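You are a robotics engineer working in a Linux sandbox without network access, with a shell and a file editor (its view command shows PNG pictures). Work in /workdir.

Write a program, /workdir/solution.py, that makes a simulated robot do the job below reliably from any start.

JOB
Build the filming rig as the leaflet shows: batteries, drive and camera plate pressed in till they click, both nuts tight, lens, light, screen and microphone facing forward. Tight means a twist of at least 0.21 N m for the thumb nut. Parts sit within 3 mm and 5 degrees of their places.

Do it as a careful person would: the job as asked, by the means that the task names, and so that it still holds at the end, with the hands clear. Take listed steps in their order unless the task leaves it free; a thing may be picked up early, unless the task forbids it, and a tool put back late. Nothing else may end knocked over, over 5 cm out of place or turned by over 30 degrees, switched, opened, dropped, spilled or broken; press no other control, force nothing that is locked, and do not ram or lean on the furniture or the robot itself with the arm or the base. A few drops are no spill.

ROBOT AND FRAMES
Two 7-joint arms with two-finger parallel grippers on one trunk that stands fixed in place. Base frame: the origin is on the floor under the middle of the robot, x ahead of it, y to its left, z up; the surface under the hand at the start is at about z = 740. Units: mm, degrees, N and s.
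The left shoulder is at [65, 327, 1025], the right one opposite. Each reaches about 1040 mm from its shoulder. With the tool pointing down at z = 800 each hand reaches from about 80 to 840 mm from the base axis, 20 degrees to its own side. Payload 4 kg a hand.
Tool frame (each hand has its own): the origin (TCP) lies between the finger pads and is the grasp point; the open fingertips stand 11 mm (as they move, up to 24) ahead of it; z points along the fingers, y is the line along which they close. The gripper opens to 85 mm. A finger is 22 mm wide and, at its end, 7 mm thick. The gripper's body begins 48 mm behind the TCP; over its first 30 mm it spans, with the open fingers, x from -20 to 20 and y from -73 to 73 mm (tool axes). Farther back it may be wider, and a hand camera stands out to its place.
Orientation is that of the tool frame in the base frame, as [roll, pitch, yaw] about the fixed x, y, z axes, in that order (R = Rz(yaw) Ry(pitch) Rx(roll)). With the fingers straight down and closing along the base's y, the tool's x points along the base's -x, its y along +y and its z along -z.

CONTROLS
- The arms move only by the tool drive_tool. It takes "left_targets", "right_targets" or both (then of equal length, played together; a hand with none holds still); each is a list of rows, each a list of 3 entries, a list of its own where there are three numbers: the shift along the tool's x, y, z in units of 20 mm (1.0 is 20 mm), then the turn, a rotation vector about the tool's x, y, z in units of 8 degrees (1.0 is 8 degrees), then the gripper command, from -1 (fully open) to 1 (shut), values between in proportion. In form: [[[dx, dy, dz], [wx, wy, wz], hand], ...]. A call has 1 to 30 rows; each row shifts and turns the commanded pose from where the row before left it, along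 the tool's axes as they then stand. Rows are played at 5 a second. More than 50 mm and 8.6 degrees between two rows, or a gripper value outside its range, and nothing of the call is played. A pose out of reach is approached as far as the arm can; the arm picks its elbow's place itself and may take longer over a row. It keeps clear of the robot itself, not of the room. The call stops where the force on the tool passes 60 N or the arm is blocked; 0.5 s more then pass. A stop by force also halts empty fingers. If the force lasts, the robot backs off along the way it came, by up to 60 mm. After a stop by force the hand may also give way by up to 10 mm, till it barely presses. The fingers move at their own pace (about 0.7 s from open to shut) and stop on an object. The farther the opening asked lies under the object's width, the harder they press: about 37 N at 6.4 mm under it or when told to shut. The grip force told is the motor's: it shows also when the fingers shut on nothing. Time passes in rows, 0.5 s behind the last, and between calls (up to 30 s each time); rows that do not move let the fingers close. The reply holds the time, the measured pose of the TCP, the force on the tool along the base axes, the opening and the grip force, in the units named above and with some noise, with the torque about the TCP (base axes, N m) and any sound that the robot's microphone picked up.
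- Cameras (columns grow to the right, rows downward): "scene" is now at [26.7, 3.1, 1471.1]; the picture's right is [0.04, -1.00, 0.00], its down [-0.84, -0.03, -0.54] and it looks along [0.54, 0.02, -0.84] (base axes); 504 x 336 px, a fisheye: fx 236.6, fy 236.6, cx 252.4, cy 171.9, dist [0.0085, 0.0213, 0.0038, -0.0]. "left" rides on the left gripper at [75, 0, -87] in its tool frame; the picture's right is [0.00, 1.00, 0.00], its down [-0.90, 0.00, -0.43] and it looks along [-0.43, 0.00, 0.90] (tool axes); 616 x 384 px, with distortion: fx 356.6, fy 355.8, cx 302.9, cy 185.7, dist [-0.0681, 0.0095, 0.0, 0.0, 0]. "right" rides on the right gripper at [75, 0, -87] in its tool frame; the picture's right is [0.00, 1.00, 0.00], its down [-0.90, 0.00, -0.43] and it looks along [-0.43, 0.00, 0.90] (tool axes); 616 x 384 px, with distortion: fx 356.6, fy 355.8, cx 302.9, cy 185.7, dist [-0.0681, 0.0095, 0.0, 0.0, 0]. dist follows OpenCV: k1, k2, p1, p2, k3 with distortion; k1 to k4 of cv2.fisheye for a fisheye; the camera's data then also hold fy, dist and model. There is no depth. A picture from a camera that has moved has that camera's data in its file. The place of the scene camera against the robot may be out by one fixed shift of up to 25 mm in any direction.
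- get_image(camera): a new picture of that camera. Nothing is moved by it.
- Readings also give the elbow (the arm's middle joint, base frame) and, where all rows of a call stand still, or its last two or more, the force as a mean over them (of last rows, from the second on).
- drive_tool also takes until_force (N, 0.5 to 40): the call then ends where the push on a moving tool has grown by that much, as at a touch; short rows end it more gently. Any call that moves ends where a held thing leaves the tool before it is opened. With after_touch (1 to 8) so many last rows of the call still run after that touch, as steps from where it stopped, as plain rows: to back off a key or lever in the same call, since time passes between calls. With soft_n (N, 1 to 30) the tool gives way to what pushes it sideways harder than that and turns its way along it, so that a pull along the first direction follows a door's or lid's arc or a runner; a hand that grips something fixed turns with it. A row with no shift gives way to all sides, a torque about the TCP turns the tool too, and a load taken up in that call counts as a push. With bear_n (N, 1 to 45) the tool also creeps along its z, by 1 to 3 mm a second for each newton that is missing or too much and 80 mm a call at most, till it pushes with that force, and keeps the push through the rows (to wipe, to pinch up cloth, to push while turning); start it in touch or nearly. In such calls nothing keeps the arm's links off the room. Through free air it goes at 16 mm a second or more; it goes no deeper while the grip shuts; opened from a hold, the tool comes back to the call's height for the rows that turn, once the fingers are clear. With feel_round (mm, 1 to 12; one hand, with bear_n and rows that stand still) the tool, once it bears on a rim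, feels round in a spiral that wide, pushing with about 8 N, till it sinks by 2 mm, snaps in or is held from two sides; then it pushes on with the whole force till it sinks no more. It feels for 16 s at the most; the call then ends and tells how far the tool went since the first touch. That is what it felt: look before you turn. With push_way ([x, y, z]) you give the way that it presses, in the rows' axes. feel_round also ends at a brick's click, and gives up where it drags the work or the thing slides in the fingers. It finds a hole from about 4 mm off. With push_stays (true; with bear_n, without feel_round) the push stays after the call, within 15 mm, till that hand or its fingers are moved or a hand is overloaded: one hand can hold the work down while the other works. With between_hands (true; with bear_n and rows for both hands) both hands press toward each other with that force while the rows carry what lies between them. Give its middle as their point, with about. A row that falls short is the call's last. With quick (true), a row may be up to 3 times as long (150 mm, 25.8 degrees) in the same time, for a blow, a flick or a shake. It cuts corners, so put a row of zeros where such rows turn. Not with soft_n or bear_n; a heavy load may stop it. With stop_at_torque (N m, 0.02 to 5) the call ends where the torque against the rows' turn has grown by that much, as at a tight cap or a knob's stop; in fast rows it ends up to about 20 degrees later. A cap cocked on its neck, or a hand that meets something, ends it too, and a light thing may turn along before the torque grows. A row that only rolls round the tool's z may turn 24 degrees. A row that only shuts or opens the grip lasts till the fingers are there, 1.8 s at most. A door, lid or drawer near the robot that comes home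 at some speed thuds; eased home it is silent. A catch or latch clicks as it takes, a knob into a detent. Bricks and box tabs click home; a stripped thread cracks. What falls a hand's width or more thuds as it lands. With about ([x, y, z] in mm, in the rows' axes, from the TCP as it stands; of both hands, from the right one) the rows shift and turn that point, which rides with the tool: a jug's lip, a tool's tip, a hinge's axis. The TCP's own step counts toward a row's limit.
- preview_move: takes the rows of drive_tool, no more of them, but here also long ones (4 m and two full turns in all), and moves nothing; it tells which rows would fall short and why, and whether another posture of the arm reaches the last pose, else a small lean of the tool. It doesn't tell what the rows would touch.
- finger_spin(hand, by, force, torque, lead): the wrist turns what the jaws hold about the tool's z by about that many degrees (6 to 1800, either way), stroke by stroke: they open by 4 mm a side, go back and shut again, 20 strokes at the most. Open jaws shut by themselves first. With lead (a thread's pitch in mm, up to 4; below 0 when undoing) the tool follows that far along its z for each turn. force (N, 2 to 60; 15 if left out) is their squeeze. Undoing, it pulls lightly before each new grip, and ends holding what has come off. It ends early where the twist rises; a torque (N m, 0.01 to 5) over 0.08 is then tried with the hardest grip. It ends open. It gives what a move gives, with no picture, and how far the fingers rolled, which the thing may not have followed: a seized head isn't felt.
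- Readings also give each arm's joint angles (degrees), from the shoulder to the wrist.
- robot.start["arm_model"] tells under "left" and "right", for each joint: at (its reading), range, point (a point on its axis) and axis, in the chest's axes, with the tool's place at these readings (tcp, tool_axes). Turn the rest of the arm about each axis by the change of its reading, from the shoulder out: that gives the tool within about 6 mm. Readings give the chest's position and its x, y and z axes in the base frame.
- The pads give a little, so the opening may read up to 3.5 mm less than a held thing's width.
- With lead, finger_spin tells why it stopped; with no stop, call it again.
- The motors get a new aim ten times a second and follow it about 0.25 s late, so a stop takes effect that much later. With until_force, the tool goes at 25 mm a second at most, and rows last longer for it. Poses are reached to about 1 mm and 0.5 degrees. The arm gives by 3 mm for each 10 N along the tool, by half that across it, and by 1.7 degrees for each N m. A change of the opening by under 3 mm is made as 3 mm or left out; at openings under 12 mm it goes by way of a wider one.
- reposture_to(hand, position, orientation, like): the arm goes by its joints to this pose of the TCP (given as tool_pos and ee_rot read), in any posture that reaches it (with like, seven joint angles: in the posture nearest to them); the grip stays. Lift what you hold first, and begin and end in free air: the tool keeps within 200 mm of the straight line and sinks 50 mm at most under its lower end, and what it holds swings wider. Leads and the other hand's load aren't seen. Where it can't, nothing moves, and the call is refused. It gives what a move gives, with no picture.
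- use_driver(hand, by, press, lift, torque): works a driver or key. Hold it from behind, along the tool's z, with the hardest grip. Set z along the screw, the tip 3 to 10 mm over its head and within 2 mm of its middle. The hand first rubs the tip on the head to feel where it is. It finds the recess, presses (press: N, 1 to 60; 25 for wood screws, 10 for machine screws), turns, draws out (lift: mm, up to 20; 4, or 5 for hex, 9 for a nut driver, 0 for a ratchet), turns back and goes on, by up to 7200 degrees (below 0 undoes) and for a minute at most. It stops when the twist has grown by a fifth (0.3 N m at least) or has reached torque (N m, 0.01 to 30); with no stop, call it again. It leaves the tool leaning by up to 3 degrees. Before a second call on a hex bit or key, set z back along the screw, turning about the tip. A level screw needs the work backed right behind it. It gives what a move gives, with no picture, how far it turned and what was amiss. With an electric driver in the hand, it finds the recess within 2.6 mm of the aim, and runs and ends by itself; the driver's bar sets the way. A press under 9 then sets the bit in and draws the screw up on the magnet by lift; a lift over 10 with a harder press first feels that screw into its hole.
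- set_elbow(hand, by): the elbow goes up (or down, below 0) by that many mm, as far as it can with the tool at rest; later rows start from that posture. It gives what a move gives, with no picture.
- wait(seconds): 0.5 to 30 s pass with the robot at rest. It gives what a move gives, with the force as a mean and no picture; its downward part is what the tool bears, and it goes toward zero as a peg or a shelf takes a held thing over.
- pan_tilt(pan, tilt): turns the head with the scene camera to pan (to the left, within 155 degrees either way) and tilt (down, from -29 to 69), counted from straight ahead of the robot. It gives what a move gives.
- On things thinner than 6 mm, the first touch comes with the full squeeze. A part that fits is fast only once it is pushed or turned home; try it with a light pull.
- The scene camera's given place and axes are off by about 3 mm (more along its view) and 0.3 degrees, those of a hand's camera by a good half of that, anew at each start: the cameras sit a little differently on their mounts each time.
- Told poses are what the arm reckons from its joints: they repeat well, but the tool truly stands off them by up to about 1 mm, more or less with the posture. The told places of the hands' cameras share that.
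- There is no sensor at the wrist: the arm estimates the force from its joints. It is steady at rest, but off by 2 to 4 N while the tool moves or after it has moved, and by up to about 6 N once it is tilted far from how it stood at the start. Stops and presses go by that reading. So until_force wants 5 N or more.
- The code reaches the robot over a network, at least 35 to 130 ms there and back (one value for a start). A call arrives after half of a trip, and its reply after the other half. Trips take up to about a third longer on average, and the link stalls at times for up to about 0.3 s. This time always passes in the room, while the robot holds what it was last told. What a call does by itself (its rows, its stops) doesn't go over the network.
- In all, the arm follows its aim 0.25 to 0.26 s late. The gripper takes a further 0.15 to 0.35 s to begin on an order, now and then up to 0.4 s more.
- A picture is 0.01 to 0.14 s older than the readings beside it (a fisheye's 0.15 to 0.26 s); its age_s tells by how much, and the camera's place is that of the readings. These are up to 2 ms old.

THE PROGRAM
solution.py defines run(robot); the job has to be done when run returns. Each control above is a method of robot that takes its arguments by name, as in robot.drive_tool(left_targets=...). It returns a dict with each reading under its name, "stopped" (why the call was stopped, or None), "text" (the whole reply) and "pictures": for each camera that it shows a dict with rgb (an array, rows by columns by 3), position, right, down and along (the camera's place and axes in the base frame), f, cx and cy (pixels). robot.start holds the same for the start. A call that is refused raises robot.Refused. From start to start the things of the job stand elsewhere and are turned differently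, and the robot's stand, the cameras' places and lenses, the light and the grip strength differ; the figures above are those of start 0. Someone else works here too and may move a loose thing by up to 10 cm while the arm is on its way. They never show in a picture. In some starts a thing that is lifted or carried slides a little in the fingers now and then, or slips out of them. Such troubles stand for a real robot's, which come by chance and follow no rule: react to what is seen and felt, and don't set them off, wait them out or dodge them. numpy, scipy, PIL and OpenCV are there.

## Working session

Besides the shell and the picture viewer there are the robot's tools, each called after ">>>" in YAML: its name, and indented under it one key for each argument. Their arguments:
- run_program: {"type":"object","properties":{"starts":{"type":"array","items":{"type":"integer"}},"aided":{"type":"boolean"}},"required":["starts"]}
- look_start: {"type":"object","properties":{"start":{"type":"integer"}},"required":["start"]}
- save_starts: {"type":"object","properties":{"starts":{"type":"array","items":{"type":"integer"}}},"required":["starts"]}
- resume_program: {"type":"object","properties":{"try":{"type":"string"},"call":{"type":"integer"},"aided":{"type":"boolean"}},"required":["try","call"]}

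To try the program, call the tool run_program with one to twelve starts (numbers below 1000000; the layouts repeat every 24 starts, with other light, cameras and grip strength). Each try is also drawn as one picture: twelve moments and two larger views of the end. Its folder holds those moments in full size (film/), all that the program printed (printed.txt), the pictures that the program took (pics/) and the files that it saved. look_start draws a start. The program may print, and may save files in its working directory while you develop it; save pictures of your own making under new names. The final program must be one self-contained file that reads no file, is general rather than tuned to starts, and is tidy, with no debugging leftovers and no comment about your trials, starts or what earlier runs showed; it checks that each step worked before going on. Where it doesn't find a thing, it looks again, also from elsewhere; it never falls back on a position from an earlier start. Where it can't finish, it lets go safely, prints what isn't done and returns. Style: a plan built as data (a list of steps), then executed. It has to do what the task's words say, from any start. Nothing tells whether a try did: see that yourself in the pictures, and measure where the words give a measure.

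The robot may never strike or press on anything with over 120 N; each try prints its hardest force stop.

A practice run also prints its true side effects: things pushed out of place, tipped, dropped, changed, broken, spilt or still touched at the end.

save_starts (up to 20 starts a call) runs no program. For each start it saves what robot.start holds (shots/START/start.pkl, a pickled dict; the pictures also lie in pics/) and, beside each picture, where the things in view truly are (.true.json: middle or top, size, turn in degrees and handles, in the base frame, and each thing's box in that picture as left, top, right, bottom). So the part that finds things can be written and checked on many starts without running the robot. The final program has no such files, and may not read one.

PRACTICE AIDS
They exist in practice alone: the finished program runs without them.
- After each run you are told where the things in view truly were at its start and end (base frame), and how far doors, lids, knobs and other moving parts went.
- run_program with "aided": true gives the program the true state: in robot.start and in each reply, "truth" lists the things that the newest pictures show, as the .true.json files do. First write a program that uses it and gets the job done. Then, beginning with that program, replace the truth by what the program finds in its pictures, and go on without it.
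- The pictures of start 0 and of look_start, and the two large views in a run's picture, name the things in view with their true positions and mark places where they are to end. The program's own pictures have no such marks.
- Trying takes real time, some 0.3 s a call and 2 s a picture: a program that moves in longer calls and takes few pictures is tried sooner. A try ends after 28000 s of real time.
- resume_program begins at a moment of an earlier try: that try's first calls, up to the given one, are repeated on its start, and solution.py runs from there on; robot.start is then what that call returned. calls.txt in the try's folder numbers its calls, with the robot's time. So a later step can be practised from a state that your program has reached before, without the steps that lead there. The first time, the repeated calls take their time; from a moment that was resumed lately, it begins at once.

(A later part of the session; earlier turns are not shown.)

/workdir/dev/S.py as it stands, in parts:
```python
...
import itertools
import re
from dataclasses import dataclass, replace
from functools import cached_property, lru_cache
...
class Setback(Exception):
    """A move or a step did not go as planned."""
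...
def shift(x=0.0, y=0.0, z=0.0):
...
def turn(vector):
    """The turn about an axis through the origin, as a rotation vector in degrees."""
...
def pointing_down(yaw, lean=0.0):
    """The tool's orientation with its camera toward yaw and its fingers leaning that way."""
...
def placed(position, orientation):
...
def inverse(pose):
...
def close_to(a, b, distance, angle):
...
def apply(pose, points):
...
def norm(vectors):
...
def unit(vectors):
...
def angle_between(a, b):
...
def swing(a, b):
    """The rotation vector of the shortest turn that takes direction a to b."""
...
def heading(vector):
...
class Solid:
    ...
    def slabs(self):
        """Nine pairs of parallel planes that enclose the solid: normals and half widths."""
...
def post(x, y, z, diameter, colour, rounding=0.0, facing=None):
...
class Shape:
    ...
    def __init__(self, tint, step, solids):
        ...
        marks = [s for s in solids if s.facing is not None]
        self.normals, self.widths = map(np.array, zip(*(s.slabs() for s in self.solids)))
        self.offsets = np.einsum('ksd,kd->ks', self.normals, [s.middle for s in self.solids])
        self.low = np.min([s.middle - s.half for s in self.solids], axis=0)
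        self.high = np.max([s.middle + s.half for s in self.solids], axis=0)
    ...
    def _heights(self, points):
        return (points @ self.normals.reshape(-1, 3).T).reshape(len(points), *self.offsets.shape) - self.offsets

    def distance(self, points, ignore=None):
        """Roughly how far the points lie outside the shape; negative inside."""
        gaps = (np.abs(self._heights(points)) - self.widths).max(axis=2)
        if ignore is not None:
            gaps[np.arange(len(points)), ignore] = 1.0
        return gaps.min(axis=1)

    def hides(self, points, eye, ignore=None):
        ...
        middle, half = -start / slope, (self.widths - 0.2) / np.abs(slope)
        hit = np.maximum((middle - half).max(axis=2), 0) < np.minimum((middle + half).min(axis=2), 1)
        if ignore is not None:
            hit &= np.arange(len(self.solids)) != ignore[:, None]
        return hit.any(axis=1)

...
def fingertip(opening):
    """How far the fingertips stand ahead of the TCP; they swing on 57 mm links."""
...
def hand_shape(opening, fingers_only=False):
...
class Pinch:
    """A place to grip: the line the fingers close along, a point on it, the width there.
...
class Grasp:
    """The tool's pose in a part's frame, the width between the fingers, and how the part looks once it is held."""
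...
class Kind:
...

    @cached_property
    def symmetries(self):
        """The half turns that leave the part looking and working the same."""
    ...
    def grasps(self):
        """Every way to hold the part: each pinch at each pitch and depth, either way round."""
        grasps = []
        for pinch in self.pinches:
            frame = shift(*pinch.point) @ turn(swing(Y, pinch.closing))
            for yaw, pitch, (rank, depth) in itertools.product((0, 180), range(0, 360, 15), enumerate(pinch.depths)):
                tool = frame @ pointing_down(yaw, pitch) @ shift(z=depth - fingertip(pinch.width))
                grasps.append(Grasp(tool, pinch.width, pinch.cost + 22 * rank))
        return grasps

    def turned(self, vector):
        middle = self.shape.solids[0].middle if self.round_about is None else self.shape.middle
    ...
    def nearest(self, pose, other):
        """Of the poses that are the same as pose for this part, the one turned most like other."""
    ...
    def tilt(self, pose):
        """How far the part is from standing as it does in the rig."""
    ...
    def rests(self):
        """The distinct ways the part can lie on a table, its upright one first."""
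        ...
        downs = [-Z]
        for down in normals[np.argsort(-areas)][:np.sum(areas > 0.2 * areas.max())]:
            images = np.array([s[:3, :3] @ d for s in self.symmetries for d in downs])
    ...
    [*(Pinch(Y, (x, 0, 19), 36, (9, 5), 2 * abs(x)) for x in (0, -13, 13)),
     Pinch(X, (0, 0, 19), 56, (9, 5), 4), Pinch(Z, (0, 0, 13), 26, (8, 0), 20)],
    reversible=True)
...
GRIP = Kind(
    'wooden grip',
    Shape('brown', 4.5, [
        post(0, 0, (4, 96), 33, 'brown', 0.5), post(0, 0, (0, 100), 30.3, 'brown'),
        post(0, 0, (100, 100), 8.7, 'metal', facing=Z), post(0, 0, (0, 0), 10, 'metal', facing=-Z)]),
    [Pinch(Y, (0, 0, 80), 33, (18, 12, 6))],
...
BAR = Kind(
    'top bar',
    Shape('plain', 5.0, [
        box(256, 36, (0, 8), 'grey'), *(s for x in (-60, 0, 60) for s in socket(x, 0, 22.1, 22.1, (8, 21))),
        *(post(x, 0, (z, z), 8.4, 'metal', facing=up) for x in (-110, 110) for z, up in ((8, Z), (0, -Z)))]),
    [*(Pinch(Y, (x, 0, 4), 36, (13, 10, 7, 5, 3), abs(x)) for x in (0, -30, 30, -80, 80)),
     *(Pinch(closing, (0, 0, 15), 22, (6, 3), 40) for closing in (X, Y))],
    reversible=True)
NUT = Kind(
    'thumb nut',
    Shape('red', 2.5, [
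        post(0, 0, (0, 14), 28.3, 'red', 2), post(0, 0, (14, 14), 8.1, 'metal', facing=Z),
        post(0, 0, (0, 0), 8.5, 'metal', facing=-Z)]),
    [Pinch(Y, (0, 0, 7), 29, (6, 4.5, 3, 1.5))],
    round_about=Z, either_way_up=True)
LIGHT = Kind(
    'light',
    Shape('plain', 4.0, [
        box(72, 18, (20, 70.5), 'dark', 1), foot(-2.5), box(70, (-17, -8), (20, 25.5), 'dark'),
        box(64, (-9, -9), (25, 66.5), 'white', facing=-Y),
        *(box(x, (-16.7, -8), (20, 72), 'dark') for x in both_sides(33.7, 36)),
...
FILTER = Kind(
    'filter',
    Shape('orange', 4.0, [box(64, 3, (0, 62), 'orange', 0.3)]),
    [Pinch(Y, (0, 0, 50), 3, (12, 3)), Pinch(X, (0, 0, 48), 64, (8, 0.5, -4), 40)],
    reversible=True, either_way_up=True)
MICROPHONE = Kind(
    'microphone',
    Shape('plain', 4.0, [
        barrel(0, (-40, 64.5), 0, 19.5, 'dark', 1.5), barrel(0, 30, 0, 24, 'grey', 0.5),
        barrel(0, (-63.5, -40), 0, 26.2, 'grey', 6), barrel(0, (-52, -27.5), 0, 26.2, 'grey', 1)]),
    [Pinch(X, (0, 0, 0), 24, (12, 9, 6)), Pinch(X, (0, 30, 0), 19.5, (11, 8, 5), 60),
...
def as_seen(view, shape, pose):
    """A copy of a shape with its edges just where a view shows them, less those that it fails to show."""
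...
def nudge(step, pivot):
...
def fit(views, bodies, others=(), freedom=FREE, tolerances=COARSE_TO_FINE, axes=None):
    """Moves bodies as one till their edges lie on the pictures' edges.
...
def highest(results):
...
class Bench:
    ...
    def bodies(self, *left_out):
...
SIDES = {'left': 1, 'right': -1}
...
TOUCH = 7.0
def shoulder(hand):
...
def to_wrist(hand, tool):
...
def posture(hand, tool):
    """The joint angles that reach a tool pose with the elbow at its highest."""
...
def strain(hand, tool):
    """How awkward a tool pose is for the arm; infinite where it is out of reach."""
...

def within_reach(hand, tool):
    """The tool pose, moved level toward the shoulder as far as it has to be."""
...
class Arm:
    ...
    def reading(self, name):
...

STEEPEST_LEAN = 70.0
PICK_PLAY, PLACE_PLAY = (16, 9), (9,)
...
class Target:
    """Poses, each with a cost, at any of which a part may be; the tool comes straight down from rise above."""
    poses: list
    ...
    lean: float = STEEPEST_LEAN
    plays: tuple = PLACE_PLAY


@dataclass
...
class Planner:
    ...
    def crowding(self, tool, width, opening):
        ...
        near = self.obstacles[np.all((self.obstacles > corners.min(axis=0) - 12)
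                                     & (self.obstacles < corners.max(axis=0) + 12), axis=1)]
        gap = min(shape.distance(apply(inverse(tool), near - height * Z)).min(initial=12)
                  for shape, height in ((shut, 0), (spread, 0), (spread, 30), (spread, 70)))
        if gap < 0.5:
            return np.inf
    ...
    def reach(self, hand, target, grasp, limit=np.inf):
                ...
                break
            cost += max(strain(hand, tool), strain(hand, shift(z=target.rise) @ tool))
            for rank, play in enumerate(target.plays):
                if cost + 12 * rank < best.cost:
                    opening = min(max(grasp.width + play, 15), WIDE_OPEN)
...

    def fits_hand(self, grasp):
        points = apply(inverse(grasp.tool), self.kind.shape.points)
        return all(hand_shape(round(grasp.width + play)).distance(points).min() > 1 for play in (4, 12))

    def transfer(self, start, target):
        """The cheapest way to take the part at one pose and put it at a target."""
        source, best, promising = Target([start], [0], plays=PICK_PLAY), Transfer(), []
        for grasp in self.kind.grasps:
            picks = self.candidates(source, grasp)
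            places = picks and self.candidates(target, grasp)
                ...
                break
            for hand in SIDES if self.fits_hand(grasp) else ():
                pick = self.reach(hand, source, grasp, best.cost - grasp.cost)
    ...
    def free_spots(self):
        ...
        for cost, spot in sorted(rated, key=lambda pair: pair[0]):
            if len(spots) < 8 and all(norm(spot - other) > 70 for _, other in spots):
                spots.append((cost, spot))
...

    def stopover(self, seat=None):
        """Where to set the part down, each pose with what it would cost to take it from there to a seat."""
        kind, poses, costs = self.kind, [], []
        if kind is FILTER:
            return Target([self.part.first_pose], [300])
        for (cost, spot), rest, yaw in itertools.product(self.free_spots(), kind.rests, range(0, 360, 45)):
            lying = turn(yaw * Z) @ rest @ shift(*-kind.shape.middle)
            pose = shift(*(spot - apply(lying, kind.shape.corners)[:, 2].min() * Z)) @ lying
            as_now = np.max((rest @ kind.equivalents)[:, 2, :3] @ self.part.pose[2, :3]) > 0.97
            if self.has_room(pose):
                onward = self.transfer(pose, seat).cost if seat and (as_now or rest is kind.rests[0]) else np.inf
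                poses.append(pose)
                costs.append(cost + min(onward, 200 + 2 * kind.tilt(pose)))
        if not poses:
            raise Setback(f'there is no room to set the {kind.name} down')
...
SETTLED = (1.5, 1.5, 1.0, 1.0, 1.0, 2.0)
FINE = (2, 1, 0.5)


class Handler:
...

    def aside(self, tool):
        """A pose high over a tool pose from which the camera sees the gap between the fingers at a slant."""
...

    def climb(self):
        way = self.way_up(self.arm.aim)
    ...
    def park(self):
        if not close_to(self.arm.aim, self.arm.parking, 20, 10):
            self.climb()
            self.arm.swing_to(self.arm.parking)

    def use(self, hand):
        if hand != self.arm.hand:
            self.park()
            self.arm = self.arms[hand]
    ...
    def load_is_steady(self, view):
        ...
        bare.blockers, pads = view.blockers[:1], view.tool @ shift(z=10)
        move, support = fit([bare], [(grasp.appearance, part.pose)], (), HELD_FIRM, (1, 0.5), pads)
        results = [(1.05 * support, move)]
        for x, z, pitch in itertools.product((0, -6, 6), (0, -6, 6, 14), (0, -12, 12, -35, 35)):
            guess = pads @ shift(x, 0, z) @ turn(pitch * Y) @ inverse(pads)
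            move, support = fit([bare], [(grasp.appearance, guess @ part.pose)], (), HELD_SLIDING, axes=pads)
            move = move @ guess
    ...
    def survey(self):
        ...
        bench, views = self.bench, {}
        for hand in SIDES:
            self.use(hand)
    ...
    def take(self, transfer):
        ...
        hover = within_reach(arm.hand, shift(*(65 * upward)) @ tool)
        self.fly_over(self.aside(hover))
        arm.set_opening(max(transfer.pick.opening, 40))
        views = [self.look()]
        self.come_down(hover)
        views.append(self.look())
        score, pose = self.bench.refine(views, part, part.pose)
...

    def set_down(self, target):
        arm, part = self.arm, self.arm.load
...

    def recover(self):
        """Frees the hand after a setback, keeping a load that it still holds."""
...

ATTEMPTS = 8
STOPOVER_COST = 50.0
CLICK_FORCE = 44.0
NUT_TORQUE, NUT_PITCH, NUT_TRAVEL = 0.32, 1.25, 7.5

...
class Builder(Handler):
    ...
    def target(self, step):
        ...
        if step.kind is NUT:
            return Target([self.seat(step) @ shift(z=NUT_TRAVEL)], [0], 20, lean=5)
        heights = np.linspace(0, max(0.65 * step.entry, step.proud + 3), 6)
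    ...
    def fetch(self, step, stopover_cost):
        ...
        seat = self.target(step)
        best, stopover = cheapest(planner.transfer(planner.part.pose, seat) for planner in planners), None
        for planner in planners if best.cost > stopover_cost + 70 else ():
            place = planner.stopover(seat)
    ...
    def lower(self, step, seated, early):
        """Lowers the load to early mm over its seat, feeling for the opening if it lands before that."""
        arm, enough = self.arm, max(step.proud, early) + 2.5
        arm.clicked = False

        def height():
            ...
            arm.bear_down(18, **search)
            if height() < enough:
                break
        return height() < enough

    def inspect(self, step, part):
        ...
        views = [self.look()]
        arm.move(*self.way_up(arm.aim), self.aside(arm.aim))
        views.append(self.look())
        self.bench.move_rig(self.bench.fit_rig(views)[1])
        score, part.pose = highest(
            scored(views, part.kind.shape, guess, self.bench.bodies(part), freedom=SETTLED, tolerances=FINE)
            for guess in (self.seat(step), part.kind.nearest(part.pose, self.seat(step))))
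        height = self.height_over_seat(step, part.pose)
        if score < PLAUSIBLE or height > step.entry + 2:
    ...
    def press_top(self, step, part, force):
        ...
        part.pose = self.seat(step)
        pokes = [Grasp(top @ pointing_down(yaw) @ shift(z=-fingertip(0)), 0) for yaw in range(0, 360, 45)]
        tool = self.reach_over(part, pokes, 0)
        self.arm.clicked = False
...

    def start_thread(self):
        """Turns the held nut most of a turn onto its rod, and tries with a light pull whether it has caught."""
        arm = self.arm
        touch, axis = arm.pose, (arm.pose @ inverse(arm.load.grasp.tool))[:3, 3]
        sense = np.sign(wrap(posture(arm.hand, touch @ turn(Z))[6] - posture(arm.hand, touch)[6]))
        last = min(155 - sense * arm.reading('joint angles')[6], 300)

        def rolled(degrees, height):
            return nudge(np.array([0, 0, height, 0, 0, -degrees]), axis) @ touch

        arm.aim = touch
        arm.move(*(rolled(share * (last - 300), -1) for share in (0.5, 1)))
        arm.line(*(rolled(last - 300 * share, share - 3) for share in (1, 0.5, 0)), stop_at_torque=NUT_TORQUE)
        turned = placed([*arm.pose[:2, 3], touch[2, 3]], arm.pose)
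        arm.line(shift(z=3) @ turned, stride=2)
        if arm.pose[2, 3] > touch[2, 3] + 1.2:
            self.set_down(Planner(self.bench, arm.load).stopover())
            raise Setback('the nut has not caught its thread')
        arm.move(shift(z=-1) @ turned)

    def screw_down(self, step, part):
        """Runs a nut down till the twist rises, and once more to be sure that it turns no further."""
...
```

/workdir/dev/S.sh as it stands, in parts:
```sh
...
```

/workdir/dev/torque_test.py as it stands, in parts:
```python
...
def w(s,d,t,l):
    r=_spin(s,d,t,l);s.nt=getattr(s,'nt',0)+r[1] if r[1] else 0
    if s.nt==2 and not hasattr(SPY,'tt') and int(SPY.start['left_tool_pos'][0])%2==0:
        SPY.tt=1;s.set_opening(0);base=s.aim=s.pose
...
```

```bash
cd /workdir/dev && source S.sh; python3 - <<'E'
from ed import *
rep('b','''        self.normals, self.widths = map(np.array, zip(*(s.slabs() for s in self.solids)))
        self.offsets = np.einsum('ksd,kd->ks', self.normals, [s.middle for s in self.solids])
''','''        self.normals, widths = (np.stack(a, axis=1) for a in zip(*(s.slabs() for s in self.solids)))
        self.widths = widths[..., None]
        self.offsets = np.sum(self.normals * [s.middle for s in self.solids], axis=2, keepdims=True)
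''')
rep('b',"return (points @ self.normals.reshape(-1, 3).T).reshape(len(points), *self.offsets.shape) - self.offsets","return self.normals @ points.T - self.offsets")
rep('b','''.max(axis=2)
        if ignore is not None:
            gaps[np.arange(len(points)), ignore] = 1.0
        return gaps.min(axis=1)''','''.max(axis=0)
        if ignore is not None:
            gaps[ignore, np.arange(len(points))] = 1.0
        return gaps.min(axis=0)''')
rep('b','''(middle - half).max(axis=2), 0) < np.minimum((middle + half).min(axis=2), 1)
        if ignore is not None:
            hit &= np.arange(len(self.solids)) != ignore[:, None]
        return hit.any(axis=1)''','''(middle - half).max(axis=0), 0) < np.minimum((middle + half).min(axis=0), 1)
        if ignore is not None:
            hit &= np.arange(len(self.solids))[:, None] != ignore
        return hit.any(axis=0)''')
rep('g','''    def fits_hand(self, grasp):
        points = apply(inverse(grasp.tool), self.kind.shape.points)
        return all(hand_shape(round(grasp.width + play)).distance(points).min() > 1 for play in (4, 12))

''','')
rep('g',"for hand in SIDES if self.fits_hand(grasp) else ():","for hand in SIDES:")
rep('c','''                grasps.append(Grasp(tool, pinch.width, pinch.cost + 22 * rank))
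''','''                points = apply(inverse(tool), self.shape.points)
                if all(hand_shape(round(pinch.width + play)).distance(points).min() > 1 for play in (4, 12)):
                    grasps.append(Grasp(tool, pinch.width, pinch.cost + 22 * rank))
''')
rep('c',"Pinch(X, (0, 0, 19), 56, (9, 5), 4), Pinch(Z, (0, 0, 13), 26, (8, 0), 20)],","Pinch(X, (0, 0, 19), 56, (9, 5), 4), Pinch(Z, (0, 0, 13), 26, (8, 0), 20),\n     Pinch(Y, (0, 0, 7), 36, (9, 5), 20), Pinch(X, (0, 0, 7), 56, (9, 5), 24)],")
between('g','    def stopover(self','        if not poses:','''    def stopover(self, seat=None):
        """Where to set the part down, each pose with what it would cost to take it from there to a seat."""
        kind, poses, costs = self.kind, [], []
        if kind is FILTER:
            return Target([self.part.first_pose], [300])
        for (cost, spot), rest, yaw in itertools.product(self.free_spots(), kind.rests, range(0, 360, 45)):
            lying = turn(yaw * Z) @ rest @ shift(*-kind.shape.middle)
            pose = shift(*(spot - apply(lying, kind.shape.corners)[:, 2].min() * Z)) @ lying
            if self.has_room(pose) and not any(close_to(kind.nearest(pose, other), other, 1, 1) for other in poses[-8:]):
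                onward = self.transfer(pose, seat).cost if seat else np.inf
                poses.append(pose)
                costs.append(cost + min(onward, 200 + 3 * kind.tilt(pose)))
''')
rep('g',"if len(spots) < 8 and","if len(spots) < 6 and")
E
python3 build.py spy.py; (timeout 550 python3 flip.py 0 batt drive plate grip bar nut > /tmp/f0 &  timeout 550 python3 flip.py 1 camera light rece cradle filter >/tmp/f1; wait); cat /tmp/f0 /tmp/f1 | S
```

```text
battery [0. 0. -1.] | w36 30>60 c380 t90 | w36 30>60 c145 t0 25s
battery [0. -1. 0.] | w56 45>45 c232 t0 | w36 15>15 c41 t0 41s
battery [1. 0. 0.] | w36 30>60 c159 t0 29s
drive [0. 1. 0.] | w50 0>0 c605 t90 | w50 30>60 c430 t0 | w12 0>0 c12 t0 18s
drive [1. 0. 0.] | w12 60>30 c131 t0 11s
camera plate [-0. 0.3 -0.9] | w50 26>45 c370 t90 | w50 60>30 c198 t0 39s
camera plate [0. 1. 0.] | w50 60>30 c237 t0 41s
camera plate [1. 0. 0.] | w38 0>0 c546 t90 | w38 60>30 c454 t0 | w38 0>0 c42 t0 80s
wooden grip [0.5 -0.9 0. ] | w33 30>60 c178 t0 28s
top bar [0. 0. -1.] | w36 0>0 c1412 t180 | LOOP 8s
top bar [0. -0.9 -0.5] | FAIL it cannot be gripped 1s
top bar [0. 1. 0.] | FAIL it cannot be gripped 1s
camera plate [-0. 0.3 -0.9] | w50 11>60 c397 t90 | w50 60>30 c237 t0 34s
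camera plate [0. 1. 0.] | w50 0>0 c259 t90 | w50 60>30 c198 t0 33s
camera plate [1. 0. 0.] | w38 0>0 c1127 t90 | LOOP 186s
camera [0. -1. 0.] | w48 30>60 c262 t0 | w45 0>0 c1 t0 8s
camera [0. 0.2 -1. ] | w45 31>60 c386 t90 | w45 60>30 c145 t0 7s
camera [-1. 0. 0.] | w45 60>30 c147 t0 8s
camera [1. 0. 0.] | w45 30>60 c203 t0 | w45 0>0 c1 t0 7s
camera [0. 0.3 0.9] | w45 24>15 c67 t0 0s
camera [0.7 0.7 0.1] | w45 50>60 c255 t0 | w45 0>0 c1 t0 7s
camera [-0.7 0.7 0.1] | w45 66>30 c157 t0 8s
camera [0. 1. 0.] | w68 30>15 c287 t86 | w45 66>30 c158 t0 8s
light [0. 1. -0.] | w72 0>20 c227 t70 | w72 55>15 c106 t0 7s
light [0. -1. 0.] | w72 30>60 c183 t0 8s
light [-0. -0.1 -1. ] | w72 40>45 c415 t90 | w72 30>60 c183 t0 8s
light [-1. 0. 0.] | w18 60>30 c148 t0 6s
light [1. 0. 0.] | FAIL it cannot be gripped 7s
light [0. 0.9 0.3] | w72 25>45 c144 t0 8s
receiver [0. 1. 0.] | w36 30>60 c262 t0 | w18 0>0 c6 t0 21s
receiver [0. -1. 0.] | w36 30>60 c239 t0 | w18 0>0 c3 t0 20s
receiver [0. 0. -1.] | w18 60>30 c348 t90 | w18 30>60 c142 t0 17s
receiver [1. 0. 0.] | w18 0>26 c153 t64 | w18 49>15 c68 t0 24s
receiver [-1. 0. 0.] | w18 0>26 c178 t64 | w18 64>0 c88 t0 17s
receiver [0.9 0. 0.4] | w18 19>45 c77 t0 0s
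receiver [-0.9 0. 0.4] | w18 49>15 c106 t0 0s
cradle [0. 0. -1.] | w30 30>60 c338 t90 | w30 30>60 c153 t0 40s
cradle [1. 0. 0.] | w45 30>60 c150 t0 39s
```

```bash
cd /workdir/dev && source S.sh; python3 - <<'E'
from ed import *
rep('c','''    @cached_property
    def grasps(self):''','''    def corner_pinches(self):
        """Pinches toward the corners of a box-shaped body, for when the part has to be turned over."""
        body = self.shape.solids[0]
        for closing in (X, Y, Z):
            width, leeway = 2 * body.half @ closing, np.clip(body.half - 12, 0, 25) * (1 - closing)
            if body.axis is None and width < 73:
                for offset in itertools.product(*((-way, way) if way > 4 else (0,) for way in leeway)):
                    yield Pinch(closing, body.middle + offset, width, (10,), 70)

    @cached_property
    def grasps(self):''')
rep('c',"for pinch in self.pinches:\n            frame","for pinch in (*self.pinches, *self.corner_pinches()):\n            frame")
rep('c',",\n     Pinch(Y, (0, 0, 7), 36, (9, 5), 20), Pinch(X, (0, 0, 7), 56, (9, 5), 24)],","],")
rep('c',"*(Pinch(closing, (0, 0, 15), 22, (6, 3), 40) for closing in (X, Y))]","*(Pinch(closing, (0, 0, 15), 22, (6, 3, 0, -3), 40) for closing in (X, Y))]")
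rep('g','''        for (cost, spot), rest, yaw in itertools.product(self.free_spots(), kind.rests, range(0, 360, 45)):''','''        firm = [rest for rest in kind.rests if np.abs(rest[2, :3]).max() > 0.998
                or np.max((rest @ kind.equivalents)[:, 2, :3] @ self.part.pose[2, :3]) > 0.99]
        for (cost, spot), rest, yaw in itertools.product(self.free_spots(), firm, range(0, 360, 45)):''')
E
python3 build.py spy.py; (timeout 500 python3 flip.py 0 batt drive  bar nut cradle > /tmp/f0 &  timeout 500 python3 flip.py 1 plate light rece filter >/tmp/f1; wait); cat /tmp/f0 /tmp/f1 | S
```

```text
battery [0. 0. -1.] | w36 0>0 c1433 t180 | LOOP 130s
battery [0. -1. 0.] | w56 45>45 c232 t0 | w36 15>15 c41 t0 38s
battery [1. 0. 0.] | w36 30>60 c159 t0 26s
drive [0. 1. 0.] | w50 0>0 c605 t90 | w50 30>60 c430 t0 | w12 0>0 c12 t0 23s
drive [1. 0. 0.] | w12 60>30 c131 t0 11s
top bar [0. 0. -1.] | w36 0>0 c1417 t180 | LOOP 4s
top bar [0. -0.9 -0.5] | w8 28>0 c421 t90 | w22 45>45 c235 t0 2s
top bar [0. 1. 0.] | w8 0>0 c385 t90 | w22 60>30 c223 t0 1s
cradle [0. 0. -1.] | w30 30>60 c345 t90 | w30 30>60 c161 t0 14s
cradle [1. 0. 0.] | w45 0>0 c199 t90 | w45 30>60 c144 t0 18s
cradle [0. 1. 0.] | w30 0>0 c238 t90 | w30 60>30 c173 t0 23s
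cradle [0.9 0. 0.3] | w45 10>60 c144 t0 28s
cradle [0. -0.8 0.6] | w30 10>45 c105 t0 0s
camera plate [-0. 0.3 -0.9] | w50 11>60 c397 t90 | w50 60>30 c237 t0 49s
camera plate [0. 1. 0.] | w50 0>0 c259 t90 | w50 60>30 c198 t0 40s
camera plate [1. 0. 0.] | w38 0>0 c1127 t90 | LOOP 213s
light [0. 1. -0.] | w72 0>0 c301 t90 | w72 45>45 c200 t0 7s
light [0. -1. 0.] | w72 0>0 c278 t90 | w72 45>45 c187 t0 5s
light [-0. -0.1 -1. ] | w72 35>60 c766 t90 | w72 30>60 c372 t0 | w18 0>0 c2 t0 11s
light [-1. 0. 0.] | w50 15>15 c298 t90 | w18 60>30 c147 t0 5s
light [1. 0. 0.] | w50 15>15 c293 t90 | w18 60>30 c139 t0 6s
light [0. 0.9 0.3] | w72 55>15 c104 t0 0s
receiver [0. 1. 0.] | w36 30>60 c235 t0 | w18 0>0 c6 t0 18s
receiver [0. -1. 0.] | w36 0>0 c574 t90 | w36 30>60 c385 t0 | w18 0>0 c4 t0 34s
receiver [0. 0. -1.] | w36 60>30 c700 t90 | w36 30>60 c387 t0 | w18 0>0 c6 t0 32s
receiver [1. 0. 0.] | w18 30>60 c145 t0 17s
receiver [-1. 0. 0.] | w18 30>60 c198 t0 | w18 0>0 c2 t0 17s
receiver [0.9 0. 0.4] | w18 49>15 c79 t0 0s
receiver [-0.9 0. 0.4] | w18 19>45 c121 t0 | w18 0>0 c2 t0 35s
filter [0. 1. 0.] | FAIL it cannot be gripped 0s
```

```bash
cd /workdir/dev && source S.sh; python3 - <<'E'
from ed import *
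between('c','    def corner_pinches','    def turned(','''    def pinch_holds(self, facing):
        """The (fingertips' pose, width, cost) of each pinch at each depth."""
        for pinch in self.pinches:
            frame = shift(*pinch.point) @ turn(swing(Y, pinch.closing)) @ facing
            for rank, depth in enumerate(pinch.depths):
                yield frame @ shift(z=depth), pinch.width, pinch.cost + 22 * rank

    def corner_holds(self, facing):
        """The same for the nearest corner of a box-shaped body, by which it can be turned over."""
        body = self.shape.solids[0]
        depth = np.clip(2 * body.half - 2, 1.5 * body.half, 22)
        for closing, (share, cost) in itertools.product((X, Y, Z), ((1.0, 70), (0.65, 100))):
            frame, width = turn(swing(Y, closing)) @ facing, 2 * body.half @ closing
            offset = np.sign(frame[:3, 2].round(3)) * (share * depth - body.half - 11 * np.abs(frame[:3, 0]))
            if body.axis is None and width < 73 and norm(offset) < 50:
                yield placed(body.middle + offset, frame), width, cost

    @cached_property
    def grasps(self):
        """Every hold, at each pitch and either way round, that leaves room for the hand."""
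        grasps = []
        for facing in itertools.starmap(pointing_down, itertools.product((0, 180), range(0, 360, 15))):
            for tips, width, cost in (*self.pinch_holds(facing), *self.corner_holds(facing)):
                tool = tips @ shift(z=-fingertip(width))
                points = apply(inverse(tool), self.shape.points)
                if all(hand_shape(round(width + play)).distance(points).min() > 1 for play in (4, 12)):
                    grasps.append(Grasp(tool, width, cost))
        return grasps

''')
rep('g',"STEEPEST_LEAN = 70.0","STEEPEST_LEAN = 95.0")
rep('g',"costs.append(cost + min(onward, 200 + 3 * kind.tilt(pose)))","costs.append(cost + min(onward, 250 + 3 * kind.tilt(pose) + random.uniform(0, 60)))")
rep('a',"import re\n","import random\nimport re\n")
E
python3 build.py spy.py; (timeout 500 python3 flip.py 0 batt drive  bar nut cradle > /tmp/f0 &  timeout 500 python3 flip.py 1 plate light rece filter >/tmp/f1; wait); cat /tmp/f0 /tmp/f1 | S
```

```text
battery [0. 0. -1.] | w36 15>75 c425 t90 | w36 30>60 c145 t0 81s
battery [0. -1. 0.] | w56 45>45 c232 t0 | w36 15>15 c41 t0 104s
battery [1. 0. 0.] | w36 30>60 c159 t0 74s
drive [0. 1. 0.] | w60 30>60 c388 t90 | w12 30>60 c123 t0 38s
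drive [1. 0. 0.] | w12 60>30 c131 t0 41s
top bar [0. 0. -1.] | w36 0>0 c1514 t180 | LOOP 12s
top bar [0. -0.9 -0.5] | FAIL it cannot be gripped 4s
top bar [0. 1. 0.] | FAIL it cannot be gripped 4s
cradle [0. 0. -1.] | w30 30>60 c345 t90 | w30 30>60 c161 t0 31s
cradle [1. 0. 0.] | w45 0>0 c190 t90 | w45 15>75 c135 t0 37s
cradle [0. 1. 0.] | w30 0>0 c238 t90 | w30 60>30 c173 t0 42s
camera plate [-0. 0.3 -0.9] | w50 11>60 c397 t90 | w50 60>30 c237 t0 104s
camera plate [0. 1. 0.] | w50 0>0 c259 t90 | w50 60>30 c198 t0 100s
camera plate [1. 0. 0.] | w14 45>45 c494 t90 | w50 60>30 c199 t0 89s
light [0. 1. -0.] | w72 15>75 c260 t0 | w18 0>0 c4 t0 27s
light [0. -1. 0.] | w72 30>60 c230 t0 21s
light [-0. -0.1 -1. ] | w72 35>60 c797 t90 | w72 30>60 c373 t0 | w18 0>0 c2 t0 40s
light [-1. 0. 0.] | w50 15>15 c298 t90 | w18 60>30 c147 t0 20s
light [1. 0. 0.] | w50 15>15 c293 t90 | w18 60>30 c139 t0 20s
light [0. 0.9 0.3] | w72 55>15 c104 t0 0s
receiver [0. 1. 0.] | w36 30>60 c235 t0 | w18 0>0 c6 t0 49s
```

```bash
cd /workdir/dev && source S.sh; python3 - <<'E'
from ed import *
rep('c',"(6, 3, 0, -3), 40) for closing in (X, Y))]","(6, 3, 0, -3), 40) for closing in (X, Y)),\n     Pinch(Z, (0, 0, 10.5), 21, (8,), 60)]")
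rep('g','''    def transfer(self, start, target):''','''    def transfer(self, start, target, grasps=None):''')
rep('g',"        for grasp in self.kind.grasps:\n            picks","        for grasp in grasps or self.kind.grasps:\n            picks")
between('g','    def stopover(self','        firm = [','''    def stopover(self, seat=None):
        """Where to set the part down, each pose with what it would cost to take it from there to a seat."""
        kind, poses, costs = self.kind, [], []
        if kind is FILTER:
            poses, costs = [self.part.first_pose], [0]
        grasps = [grasp for grasp in kind.grasps
                  if seat and any(self.reach(hand, seat, grasp).cost < np.inf for hand in SIDES)]
''')
between('g','        firm = [','        if not poses:','''        firm = [rest for rest in kind.rests[kind is FILTER:] if np.abs(rest[2, :3]).max() > 0.998
                or np.max((rest @ kind.equivalents)[:, 2, :3] @ self.part.pose[2, :3]) > 0.99]
        for (cost, spot), rest, yaw in itertools.product(self.free_spots(), firm, range(0, 360, 45)):
            lying = turn(yaw * Z) @ rest @ shift(*-kind.shape.middle)
            pose = shift(*(spot - apply(lying, kind.shape.corners)[:, 2].min() * Z)) @ lying
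            if self.has_room(pose) and not any(close_to(kind.nearest(pose, other), other, 1, 1) for other in poses[-8:]):
                onward = self.transfer(pose, seat, grasps).cost if grasps else np.inf
                poses.append(pose)
                costs.append(cost + min(onward, 250 + 3 * kind.tilt(pose) + random.uniform(0, 60)))
''')
E
python3 build.py spy.py; (timeout 300 python3 flip.py 0 batt   bar  > /tmp/f0 &  timeout 300 python3 flip.py 1 filter >/tmp/f1;  timeout 100 python3 flip.py 2 filter >>/tmp/f1; timeout 100 python3 flip.py 3 filter >>/tmp/f1; wait); cat /tmp/f0 /tmp/f1 | S; python3 -c "
from util import *
for K in (FILTER,NUT,MICROPHONE): print([r[2,:3].round(1) for r in K.rests])"
```

```text
battery [0. 0. -1.] | w36 15>75 c425 t90 | w36 30>60 c145 t0 20s
battery [0. -1. 0.] | w56 45>45 c232 t0 | w36 15>15 c41 t0 28s
battery [1. 0. 0.] | w36 30>60 c159 t0 19s
top bar [0. 0. -1.] | w36 0>0 c1513 t180 | LOOP 20s
top bar [0. -0.9 -0.5] | FAIL it cannot be gripped 3s
top bar [0. 1. 0.] | w21 0>0 c377 t90 | w22 45>45 c247 t0 3s
filter [0. 1. 0.] | w64 45>45 c225 t0 15s
filter [0. 1. 0.] | w64 45>45 c221 t0 13s
filter [0. 1. 0.] | w64 45>45 c225 t0 13s
[array([0., 0., 1.]), array([0., 1., 0.])]
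[array([0., 0., 1.])]
[array([0., 0., 1.])]
```

```bash
cd /workdir/dev && source S.sh; cat > t.py <<'E'
from util import *
C=pickle.load(open('/tmp/held.pkl','rb'))
for d,kn,s0,s,g0,sl,tilt in C:
    if kn=='light':
        K=LIGHT;v0,v=view(s0),view(s);A=as_seen(v0,K.shape,v0.tool@inverse(g0[0]));P=v.tool@inverse(g0[0]);pads=v.tool@shift(z=10)
        R=[]
        for z in range(-9,16,3):
            best=max((fit([v],[(A,pads@shift(x,0,z)@turn(p*Y)@inverse(pads)@P)],(),(30,.4,.05,.4,30,.4),(2,1,.5,.3),pads)[1],x,p) for x in(-3,0,3) for p in(-4,0,4))
            R.append(round(best[0],2))
        print(d,s['n'],sl.round(1),np.array(R))
E
python3 t.py
```

```text
013_start49 576 [ 1.1 -0.2  4.8] [0.4  0.43 0.51 0.45 0.53 0.55 0.43 0.34 0.33]
013_start49 579 [1.2 0.2 5.3] [0.4  0.46 0.45 0.48 0.51 0.54 0.43 0.34 0.34]
013_start49 582 [0.5 0.4 4.6] [0.44 0.47 0.49 0.46 0.56 0.56 0.43 0.37 0.35]
013_start49 595 [1.1 0.3 5. ] [0.37 0.46 0.47 0.47 0.5  0.55 0.42 0.34 0.34]
013_start49 598 [0.5 0.7 4.8] [0.44 0.45 0.48 0.48 0.51 0.53 0.4  0.36 0.35]
013_start59 596 [ 0.7 -0.4  5.8] [0.35 0.33 0.44 0.5  0.55 0.57 0.49 0.37 0.3 ]
013_start59 599 [ 1.2 -0.1  5.9] [0.35 0.33 0.43 0.49 0.54 0.57 0.5  0.37 0.3 ]
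013_start59 602 [0.3 0.  5. ] [0.34 0.3  0.44 0.51 0.55 0.58 0.49 0.37 0.3 ]
```

```bash
cd /workdir/dev && source S.sh; python3 - <<'E'
from ed import *
rep('h',"(), HELD_FIRM, (1, 0.5), pads)\n        results = [(1.05","(), HELD_FIRM, SHARP[2:], pads)\n        results = [(1.05")
rep('h',"itertools.product((0, -6, 6), (0, -6, 6, 14), (0, -12, 12, -35, 35))","itertools.product((0, -5, 5), (0, -5, 5, 11, 19), (0, -9, 9, -20, 20, -35, 35))")
rep('h',"(), HELD_SLIDING, axes=pads)","(), HELD_SLIDING, SHARP, pads)")
rep('h',"FINE = (2, 1, 0.5)\n","FINE, SHARP = (2, 1, 0.5), (2.5, 1.2, 0.6, 0.3)\n")
rep('c',"if body.axis is None and width < 73 and norm(offset) < 50:","if body.axis is None and body.half.min() > 5 and width < 73 and norm(offset) < 50:")
rep('c',"64, (8, 0.5, -4), 40)","64, (8, 0.7), 40)")
rep('c',"Pinch(Z, (0, 0, 10.5), 21, (8,), 60)]","*(Pinch(Z, (x, y, 4), 8, (8,), 70) for x in (-30, 30) for y in (-8, 8))]")
rep('c',"[:np.sum(areas > 0.2 * areas.max())]","[:np.sum(areas > (0.2 if self.round_about is None else 0.05) * areas.max())]")
E
python3 build.py spy.py; python3 theld.py; timeout 200 python3 flip.py 0 nut bar filter grip | S
```

```text
011_start70 385 thumb nut true [0.7 1.9 2. ] est [-0.2 -0.   0.1] tilt 3 0.1
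013_start59 418 wooden grip true [0.4 0.2 2.8] est [-1.2 -0.   4.7] tilt 1 0.4
013_start70 192 camera plate true [0.4 2.6 1.2] est [ 0.1 -0.1 -0.1] tilt 0 0.2
[1.25 0.55] [3 1] 0.67
wooden grip [0.5 -0.9 0. ] | w33 15>75 c159 t0 25s
top bar [0. 0. -1.] | w36 0>0 c1496 t180 | LOOP 32s
top bar [0. -0.9 -0.5] | w8 28>0 c392 t90 | w22 45>45 c238 t0 4s
top bar [0. 1. 0.] | w22 60>30 c230 t0 3s
thumb nut [0.5 -0.9 0. ] | w29 2>2 c1181 t90 | LOOP 97s
filter [0. 1. 0.] | w64 0>0 c1258 t90 | LOOP 27s
```

```bash
cd /workdir/dev && source S.sh; python3 - <<'E'
from ed import *
rep('c',"29, (6, 4.5, 3, 1.5))","29, (6, 4.5, 3, 1, -2.2))")
E
cat > t.py <<'E'
from util import *
for x in (470,570):
  for y in (-200,-100,0,80):
    print(x,y,end=' ')
    for h in SIDES:
        for ln in (90,75):
            T=shift(x-15,y,965)@pointing_down(0,ln);print(h[0],ln,np.int32(posture(h,T))[[0,1,3,4,5,6]],round(min(strain(h,T),999)),end=' | ')
    print()
s=pickle.load(open(glob.glob('/workdir/shots/*/start.pkl')[0],'rb'));print([j['range'] for j in s['arm_model']['left']['joints']])
E
python3 t.py | S 220
```

```text
470 -200 l 90 [80 60 86 97 85 -147] 999 | l 75 [79 52 86 87 72 -137] 999 | r 90 [56 70 159 112 114 135] 999 | r 75 [53 42 160 129 89 161] 999 | 
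470 -100 l 90 [78 55 107 100 86 -163] 999 | l 75 [77 44 107 94 70 -151] 999 | r 90 [69 55 143 109 96 162] 77 | r 75 [67 37 143 112 75 178] 999 | 
470 0 l 90 [75 52 126 104 89 -179] 999 | l 75 [73 39 126 102 71 -165] 999 | r 90 [75 52 126 104 89 -179] 999 | r 75 [73 39 126 102 71 -165] 999 | 
470 80 l 90 [71 54 139 108 94 166] 999 | l 75 [68 37 140 110 74 -177] 999 | r 90 [78 54 111 101 87 -166] 999 | r 75 [76 43 111 95 70 -154] 999 | 
570 -200 l 90 [70 62 80 105 78 -144] 31 | l 75 [69 54 80 93 65 -133] 23 | r 90 [35 57 146 142 109 165] 999 | r 75 [33 37 146 146 78 177] 999 | 
570 -100 l 90 [66 56 101 111 81 -159] 38 | l 75 [65 46 101 103 64 -147] 17 | r 90 [51 53 134 128 94 174] 999 | r 75 [49 38 134 128 69 -173] 999 | 
570 0 l 90 [60 53 119 119 86 -173] 999 | l 75 [59 41 118 114 65 -161] 37 | r 90 [60 53 119 119 86 -173] 999 | r 75 [59 41 118 114 65 -161] 37 | 
570 80 l 90 [53 52 131 126 92 176] 999 | l 75 [51 38 131 125 68 -171] 999 | r 90 [65 55 105 113 82 -162] 45 | r 75 [64 45 105 105 64 -150] 18 | Traceback (most recent call last):
  File "/workdir/dev/t.py", line 9, in <module>
    s=pickle.load(open(glob.glob('/workdir/shots/*/start.pkl')[0],'rb'));print([j['range'] for j in s['arm_model']['left']['joints']])
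                                                                                                    ~~~~~~~~~~~~~~~~~~~~~~^^^^^^^^^^
KeyError: 'joints'
```

```bash
cd /workdir/dev && source S.sh
python3 - <<'E'
from ed import *
rep('c',"64, (8, 0.7), 40)","64, (8, 0.7, -1.9, -5.2), 40)")
rep('g','''    plays: tuple = PLACE_PLAY
''','''    plays: tuple = PLACE_PLAY
    roll: float = 0.0
''')
rep('g','''"""Poses, each with a cost, at any of which a part may be; the tool comes straight down from rise above."""''','''"""Poses, each with a cost, at any of which a part may be.

    The tool comes straight down from rise above, leans no more than lean, and is then to roll clockwise by roll.
    """''')
rep('g','''shift(z=target.rise) @ tool))
''','''shift(z=target.rise) @ tool))
            cost += target.roll and max(target.roll - spare_roll(hand, posture(hand, tool)), 0) / 5
''')
rep('f','''def within_reach(''','''def spare_roll(hand, joints):
    """How far the wrist can still roll clockwise."""
    return 155 - SIDES[hand] * joints[6]


def within_reach(''')
between('h','    def aside(self','    def climb(','''    def asides(self, tool):
        """Two poses high over a tool pose, the handier first, from which the camera sees it at a slant."""
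        top = self.way_up(tool)[-1]
        across = 70 * unit(top[:3, 1] * [1, 1, 0])
        sides = [within_reach(self.arm.hand, shift(*(side * across)) @ top) for side in (-1, 1)]
        return sorted(sides, key=lambda pose: 2 * pose[0, 3] + norm(to_wrist(self.arm.hand, pose)))

    def look_over(self, tool):
        """Views of a tool pose from above; with an upright hand if the tool leans too far to show much."""
        poses, views = self.asides(tool)[:1], []
        if angle_between(tool[:3, 2], -Z) > 20:
            poses = self.asides(placed(tool[:3, 3], pointing_down(heading(tool[:3, 3] - shoulder(self.arm.hand)))))
        for pose in poses:
            self.fly_over(pose)
            views.append(self.look())
        return views

''')
rep('h','''        self.fly_over(self.aside(hover))
        arm.set_opening(max(transfer.pick.opening, 40))
        views = [self.look()]
        self.come_down(hover)
''','''        self.climb()
        arm.set_opening(max(transfer.pick.opening, 40))
        views = self.look_over(hover)
        self.fly_over(hover)
        self.come_down(hover)
''')
rep('i','''        arm.move(*self.way_up(arm.aim), self.aside(arm.aim))
        views.append(self.look())
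''','''        views += self.look_over(arm.aim)
''')
between('i','''        score, part.pose = highest(
            scored(views, part.kind.shape, guess''','        height = self.height_over_seat(step, part.pose)','''        seated, left = (scored(views, part.kind.shape, guess, self.bench.bodies(part), freedom=SETTLED, tolerances=FINE)
                        for guess in (self.seat(step), part.kind.nearest(part.pose, self.seat(step))))
        score, part.pose = seated if seated[0] > 0.95 * left[0] else left
''')
between('h','    def set_down(self','    def recover(','''    def set_down(self, target=None):
        """Sets the load down at a target or on a free spot, letting go a little early if the fingers need it."""
        arm, part = self.arm, self.arm.load
        planner, heights = Planner(self.bench, part), (0, 1.5, 5, 12)
        target = target or planner.stopover()
        target = Target([shift(z=height) @ pose for height in heights for pose in target.poses],
                        [cost + 20 * height for height in heights for cost in target.costs])
        for _ in range(4):
            tool = planner.reach(arm.hand, target, part.grasp).tool
            if tool is None:
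                break
            self.fly_over(tool)
            if self.load_is_steady(self.look()):
                self.come_down(shift(z=target.rise) @ tool)
                arm.line(shift(z=-6) @ tool, stride=3, until_force=TOUCH - 1)
                self.let_go()
                return
        raise Setback(f'there is no way to set the {part.kind.name} down')

''')
rep('i',"self.set_down(Planner(self.bench, arm.load).stopover())\n                self.park()","self.set_down()\n                self.park()")
between('i','    def start_thread(','    def screw_down(','''    def start_thread(self):
        """Turns the held nut most of a turn onto its rod, and tries with a light pull whether it has caught."""
        arm = self.arm
        touch, axis = arm.pose, (arm.pose @ inverse(arm.load.grasp.tool))[:3, 3]
        stroke = np.array([0, 0, -1, 0, 0, -np.clip(spare_roll(arm.hand, arm.reading('joint angles')), 60, FIRST_STROKE)])
        arm.aim = touch
        arm.line(*(shift(z=-2) @ nudge(share * stroke, axis) @ touch for share in (0, 0.5, 1)), stop_at_torque=0.5)
        turned = placed([*arm.pose[:2, 3], touch[2, 3]], arm.pose)
        arm.line(shift(z=3) @ turned, stride=2)
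        if arm.pose[2, 3] > touch[2, 3] + 1.2:
            self.set_down()
            raise Setback('the nut has not caught its thread')
        arm.move(shift(z=-1) @ turned)

''')
rep('i',"NUT_TORQUE, NUT_PITCH, NUT_TRAVEL = 0.32, 1.25, 7.5","NUT_TORQUE, NUT_PITCH, NUT_TRAVEL, FIRST_STROKE = 0.32, 1.25, 7.5, 250.0")
rep('i',"[0], 20, lean=5)","[0], 20, lean=5, roll=FIRST_STROKE)")
rep('i',"ATTEMPTS = 8","ATTEMPTS = 16")
rep('i','''        arm, enough = self.arm, max(step.proud, early) + 2.5
''','''        arm, enough = self.arm, max(step.proud, early) + 2.5
        inside = np.clip(step.entry - 4, enough, max(enough, 20))
''')
rep('i','''            if height() < enough:
                break
        return height() < enough''','''            if height() < inside:
                break
        return height() < inside''')
rep('i','''        pokes = [Grasp(top @ pointing_down(yaw) @ shift(z=-fingertip(0)), 0) for yaw in range(0, 360, 45)]
        tool = self.reach_over(part, pokes, 0)''','''        gap = 16 if part.kind is GRIP else 0
        pokes = [Grasp(top @ pointing_down(yaw, lean) @ shift(z=-fingertip(gap)), gap)
                 for yaw in range(0, 360, 45) for lean in (0, -15, 15)]
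        tool = self.reach_over(part, pokes, gap)''')
rep('i','''        best, stopover = cheapest(planner.transfer(planner.part.pose, seat) for planner in planners), None
''','''        side, stopover = unit((self.seat(step) - self.bench.base.pose)[:2, 3]), None
        best = min((planner.transfer(planner.part.pose, seat) for planner in planners),
                   key=lambda way: way.cost - (way.part.pose[:2, 3] @ side / 10 if way.part else 0))
''')
rep('c',"post(0, 0, (4, 96), 33, 'brown', 0.5), post(0, 0, (0, 100), 30.3, 'brown'),","post(0, 0, (0, 100), 30.3, 'brown'), post(0, 0, (4, 96), 33, 'brown', 0.5),")
E
python3 build.py spy.py; timeout 280 python3 flip.py 0 nut filter | S;  timeout 200 python3 dry.py 49 50 | S
```

```text
thumb nut [0.5 -0.9 0. ] | w29 60>30 c313 t0 | w29 0>0 c12 t0 19s
filter [0. 1. 0.] | w64 30>60 c289 t0 | w3 0>0 c34 t0 6s
49
 top bar r cost 103 w 22 g 62 pick 5 29 place 15 12 0 1s
50
 battery r cost 86 w 56 g 4 pick 15 27 place 15 55 3 1s
 camera plate l cost 107 w 50 g 48 pick 15 20 place 15 39 7 1s
 top bar r cost 43 w 22 g 40 pick 7 3 place 0 0 0 0s
 cradle l cost 95 w 44.6 g 0.0 pick 30 42 place 30 54 8 1s
```

```bash
cd /workdir/dev && source S.sh; cat > stress.py <<'E'
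ATTEMPTS=7
del PLAN[9],PLAN[1]
_take=Handler.take;DROPPED=set()
def w(s,t):
    _take(s,t);a=s.arm;p=a.load
    if not p or p.kind in DROPPED: return
    DROPPED.add(p.kind);rng=np.random.default_rng(int(abs(a.pose[0,3])*100))
    if rng.random()>(1 if p.kind is FILTER else .15 if p.kind in(BAR,NUT) else .5): return
    log('DROP',p.kind.name)
    if rng.random()<.4: a.move(within_reach(a.hand,shift(z=90)@a.aim));a.set_opening(a.width+20)
    else:
        s.climb();d=unit((s.bench.board[:3,3]-a.aim[:3,3])*[1,1,0]);a.opening=min(a.width+20,85);a.line(shift(*(120*d))@a.aim,stride=20)
    a.set_opening(0);raise Setback('dropped')
Handler.take=w
_co2=Builder.carry_out
def w(s,step):
    try: _co2(s,step)
    except (Setback,StopIteration) as e:
        log('FAILED',step.title,repr(e));s.recover()
        if s.arm.load: s.set_down()
Builder.carry_out=w
def print(*a): log('PRINT',*a)
E
sed -i "s/ and int(SPY.start\['left_tool_pos'\]\[0\])%2==0//" torque_test.py; python3 build.py spy.py torque_test.py stress.py
```

```text
(no output)
```

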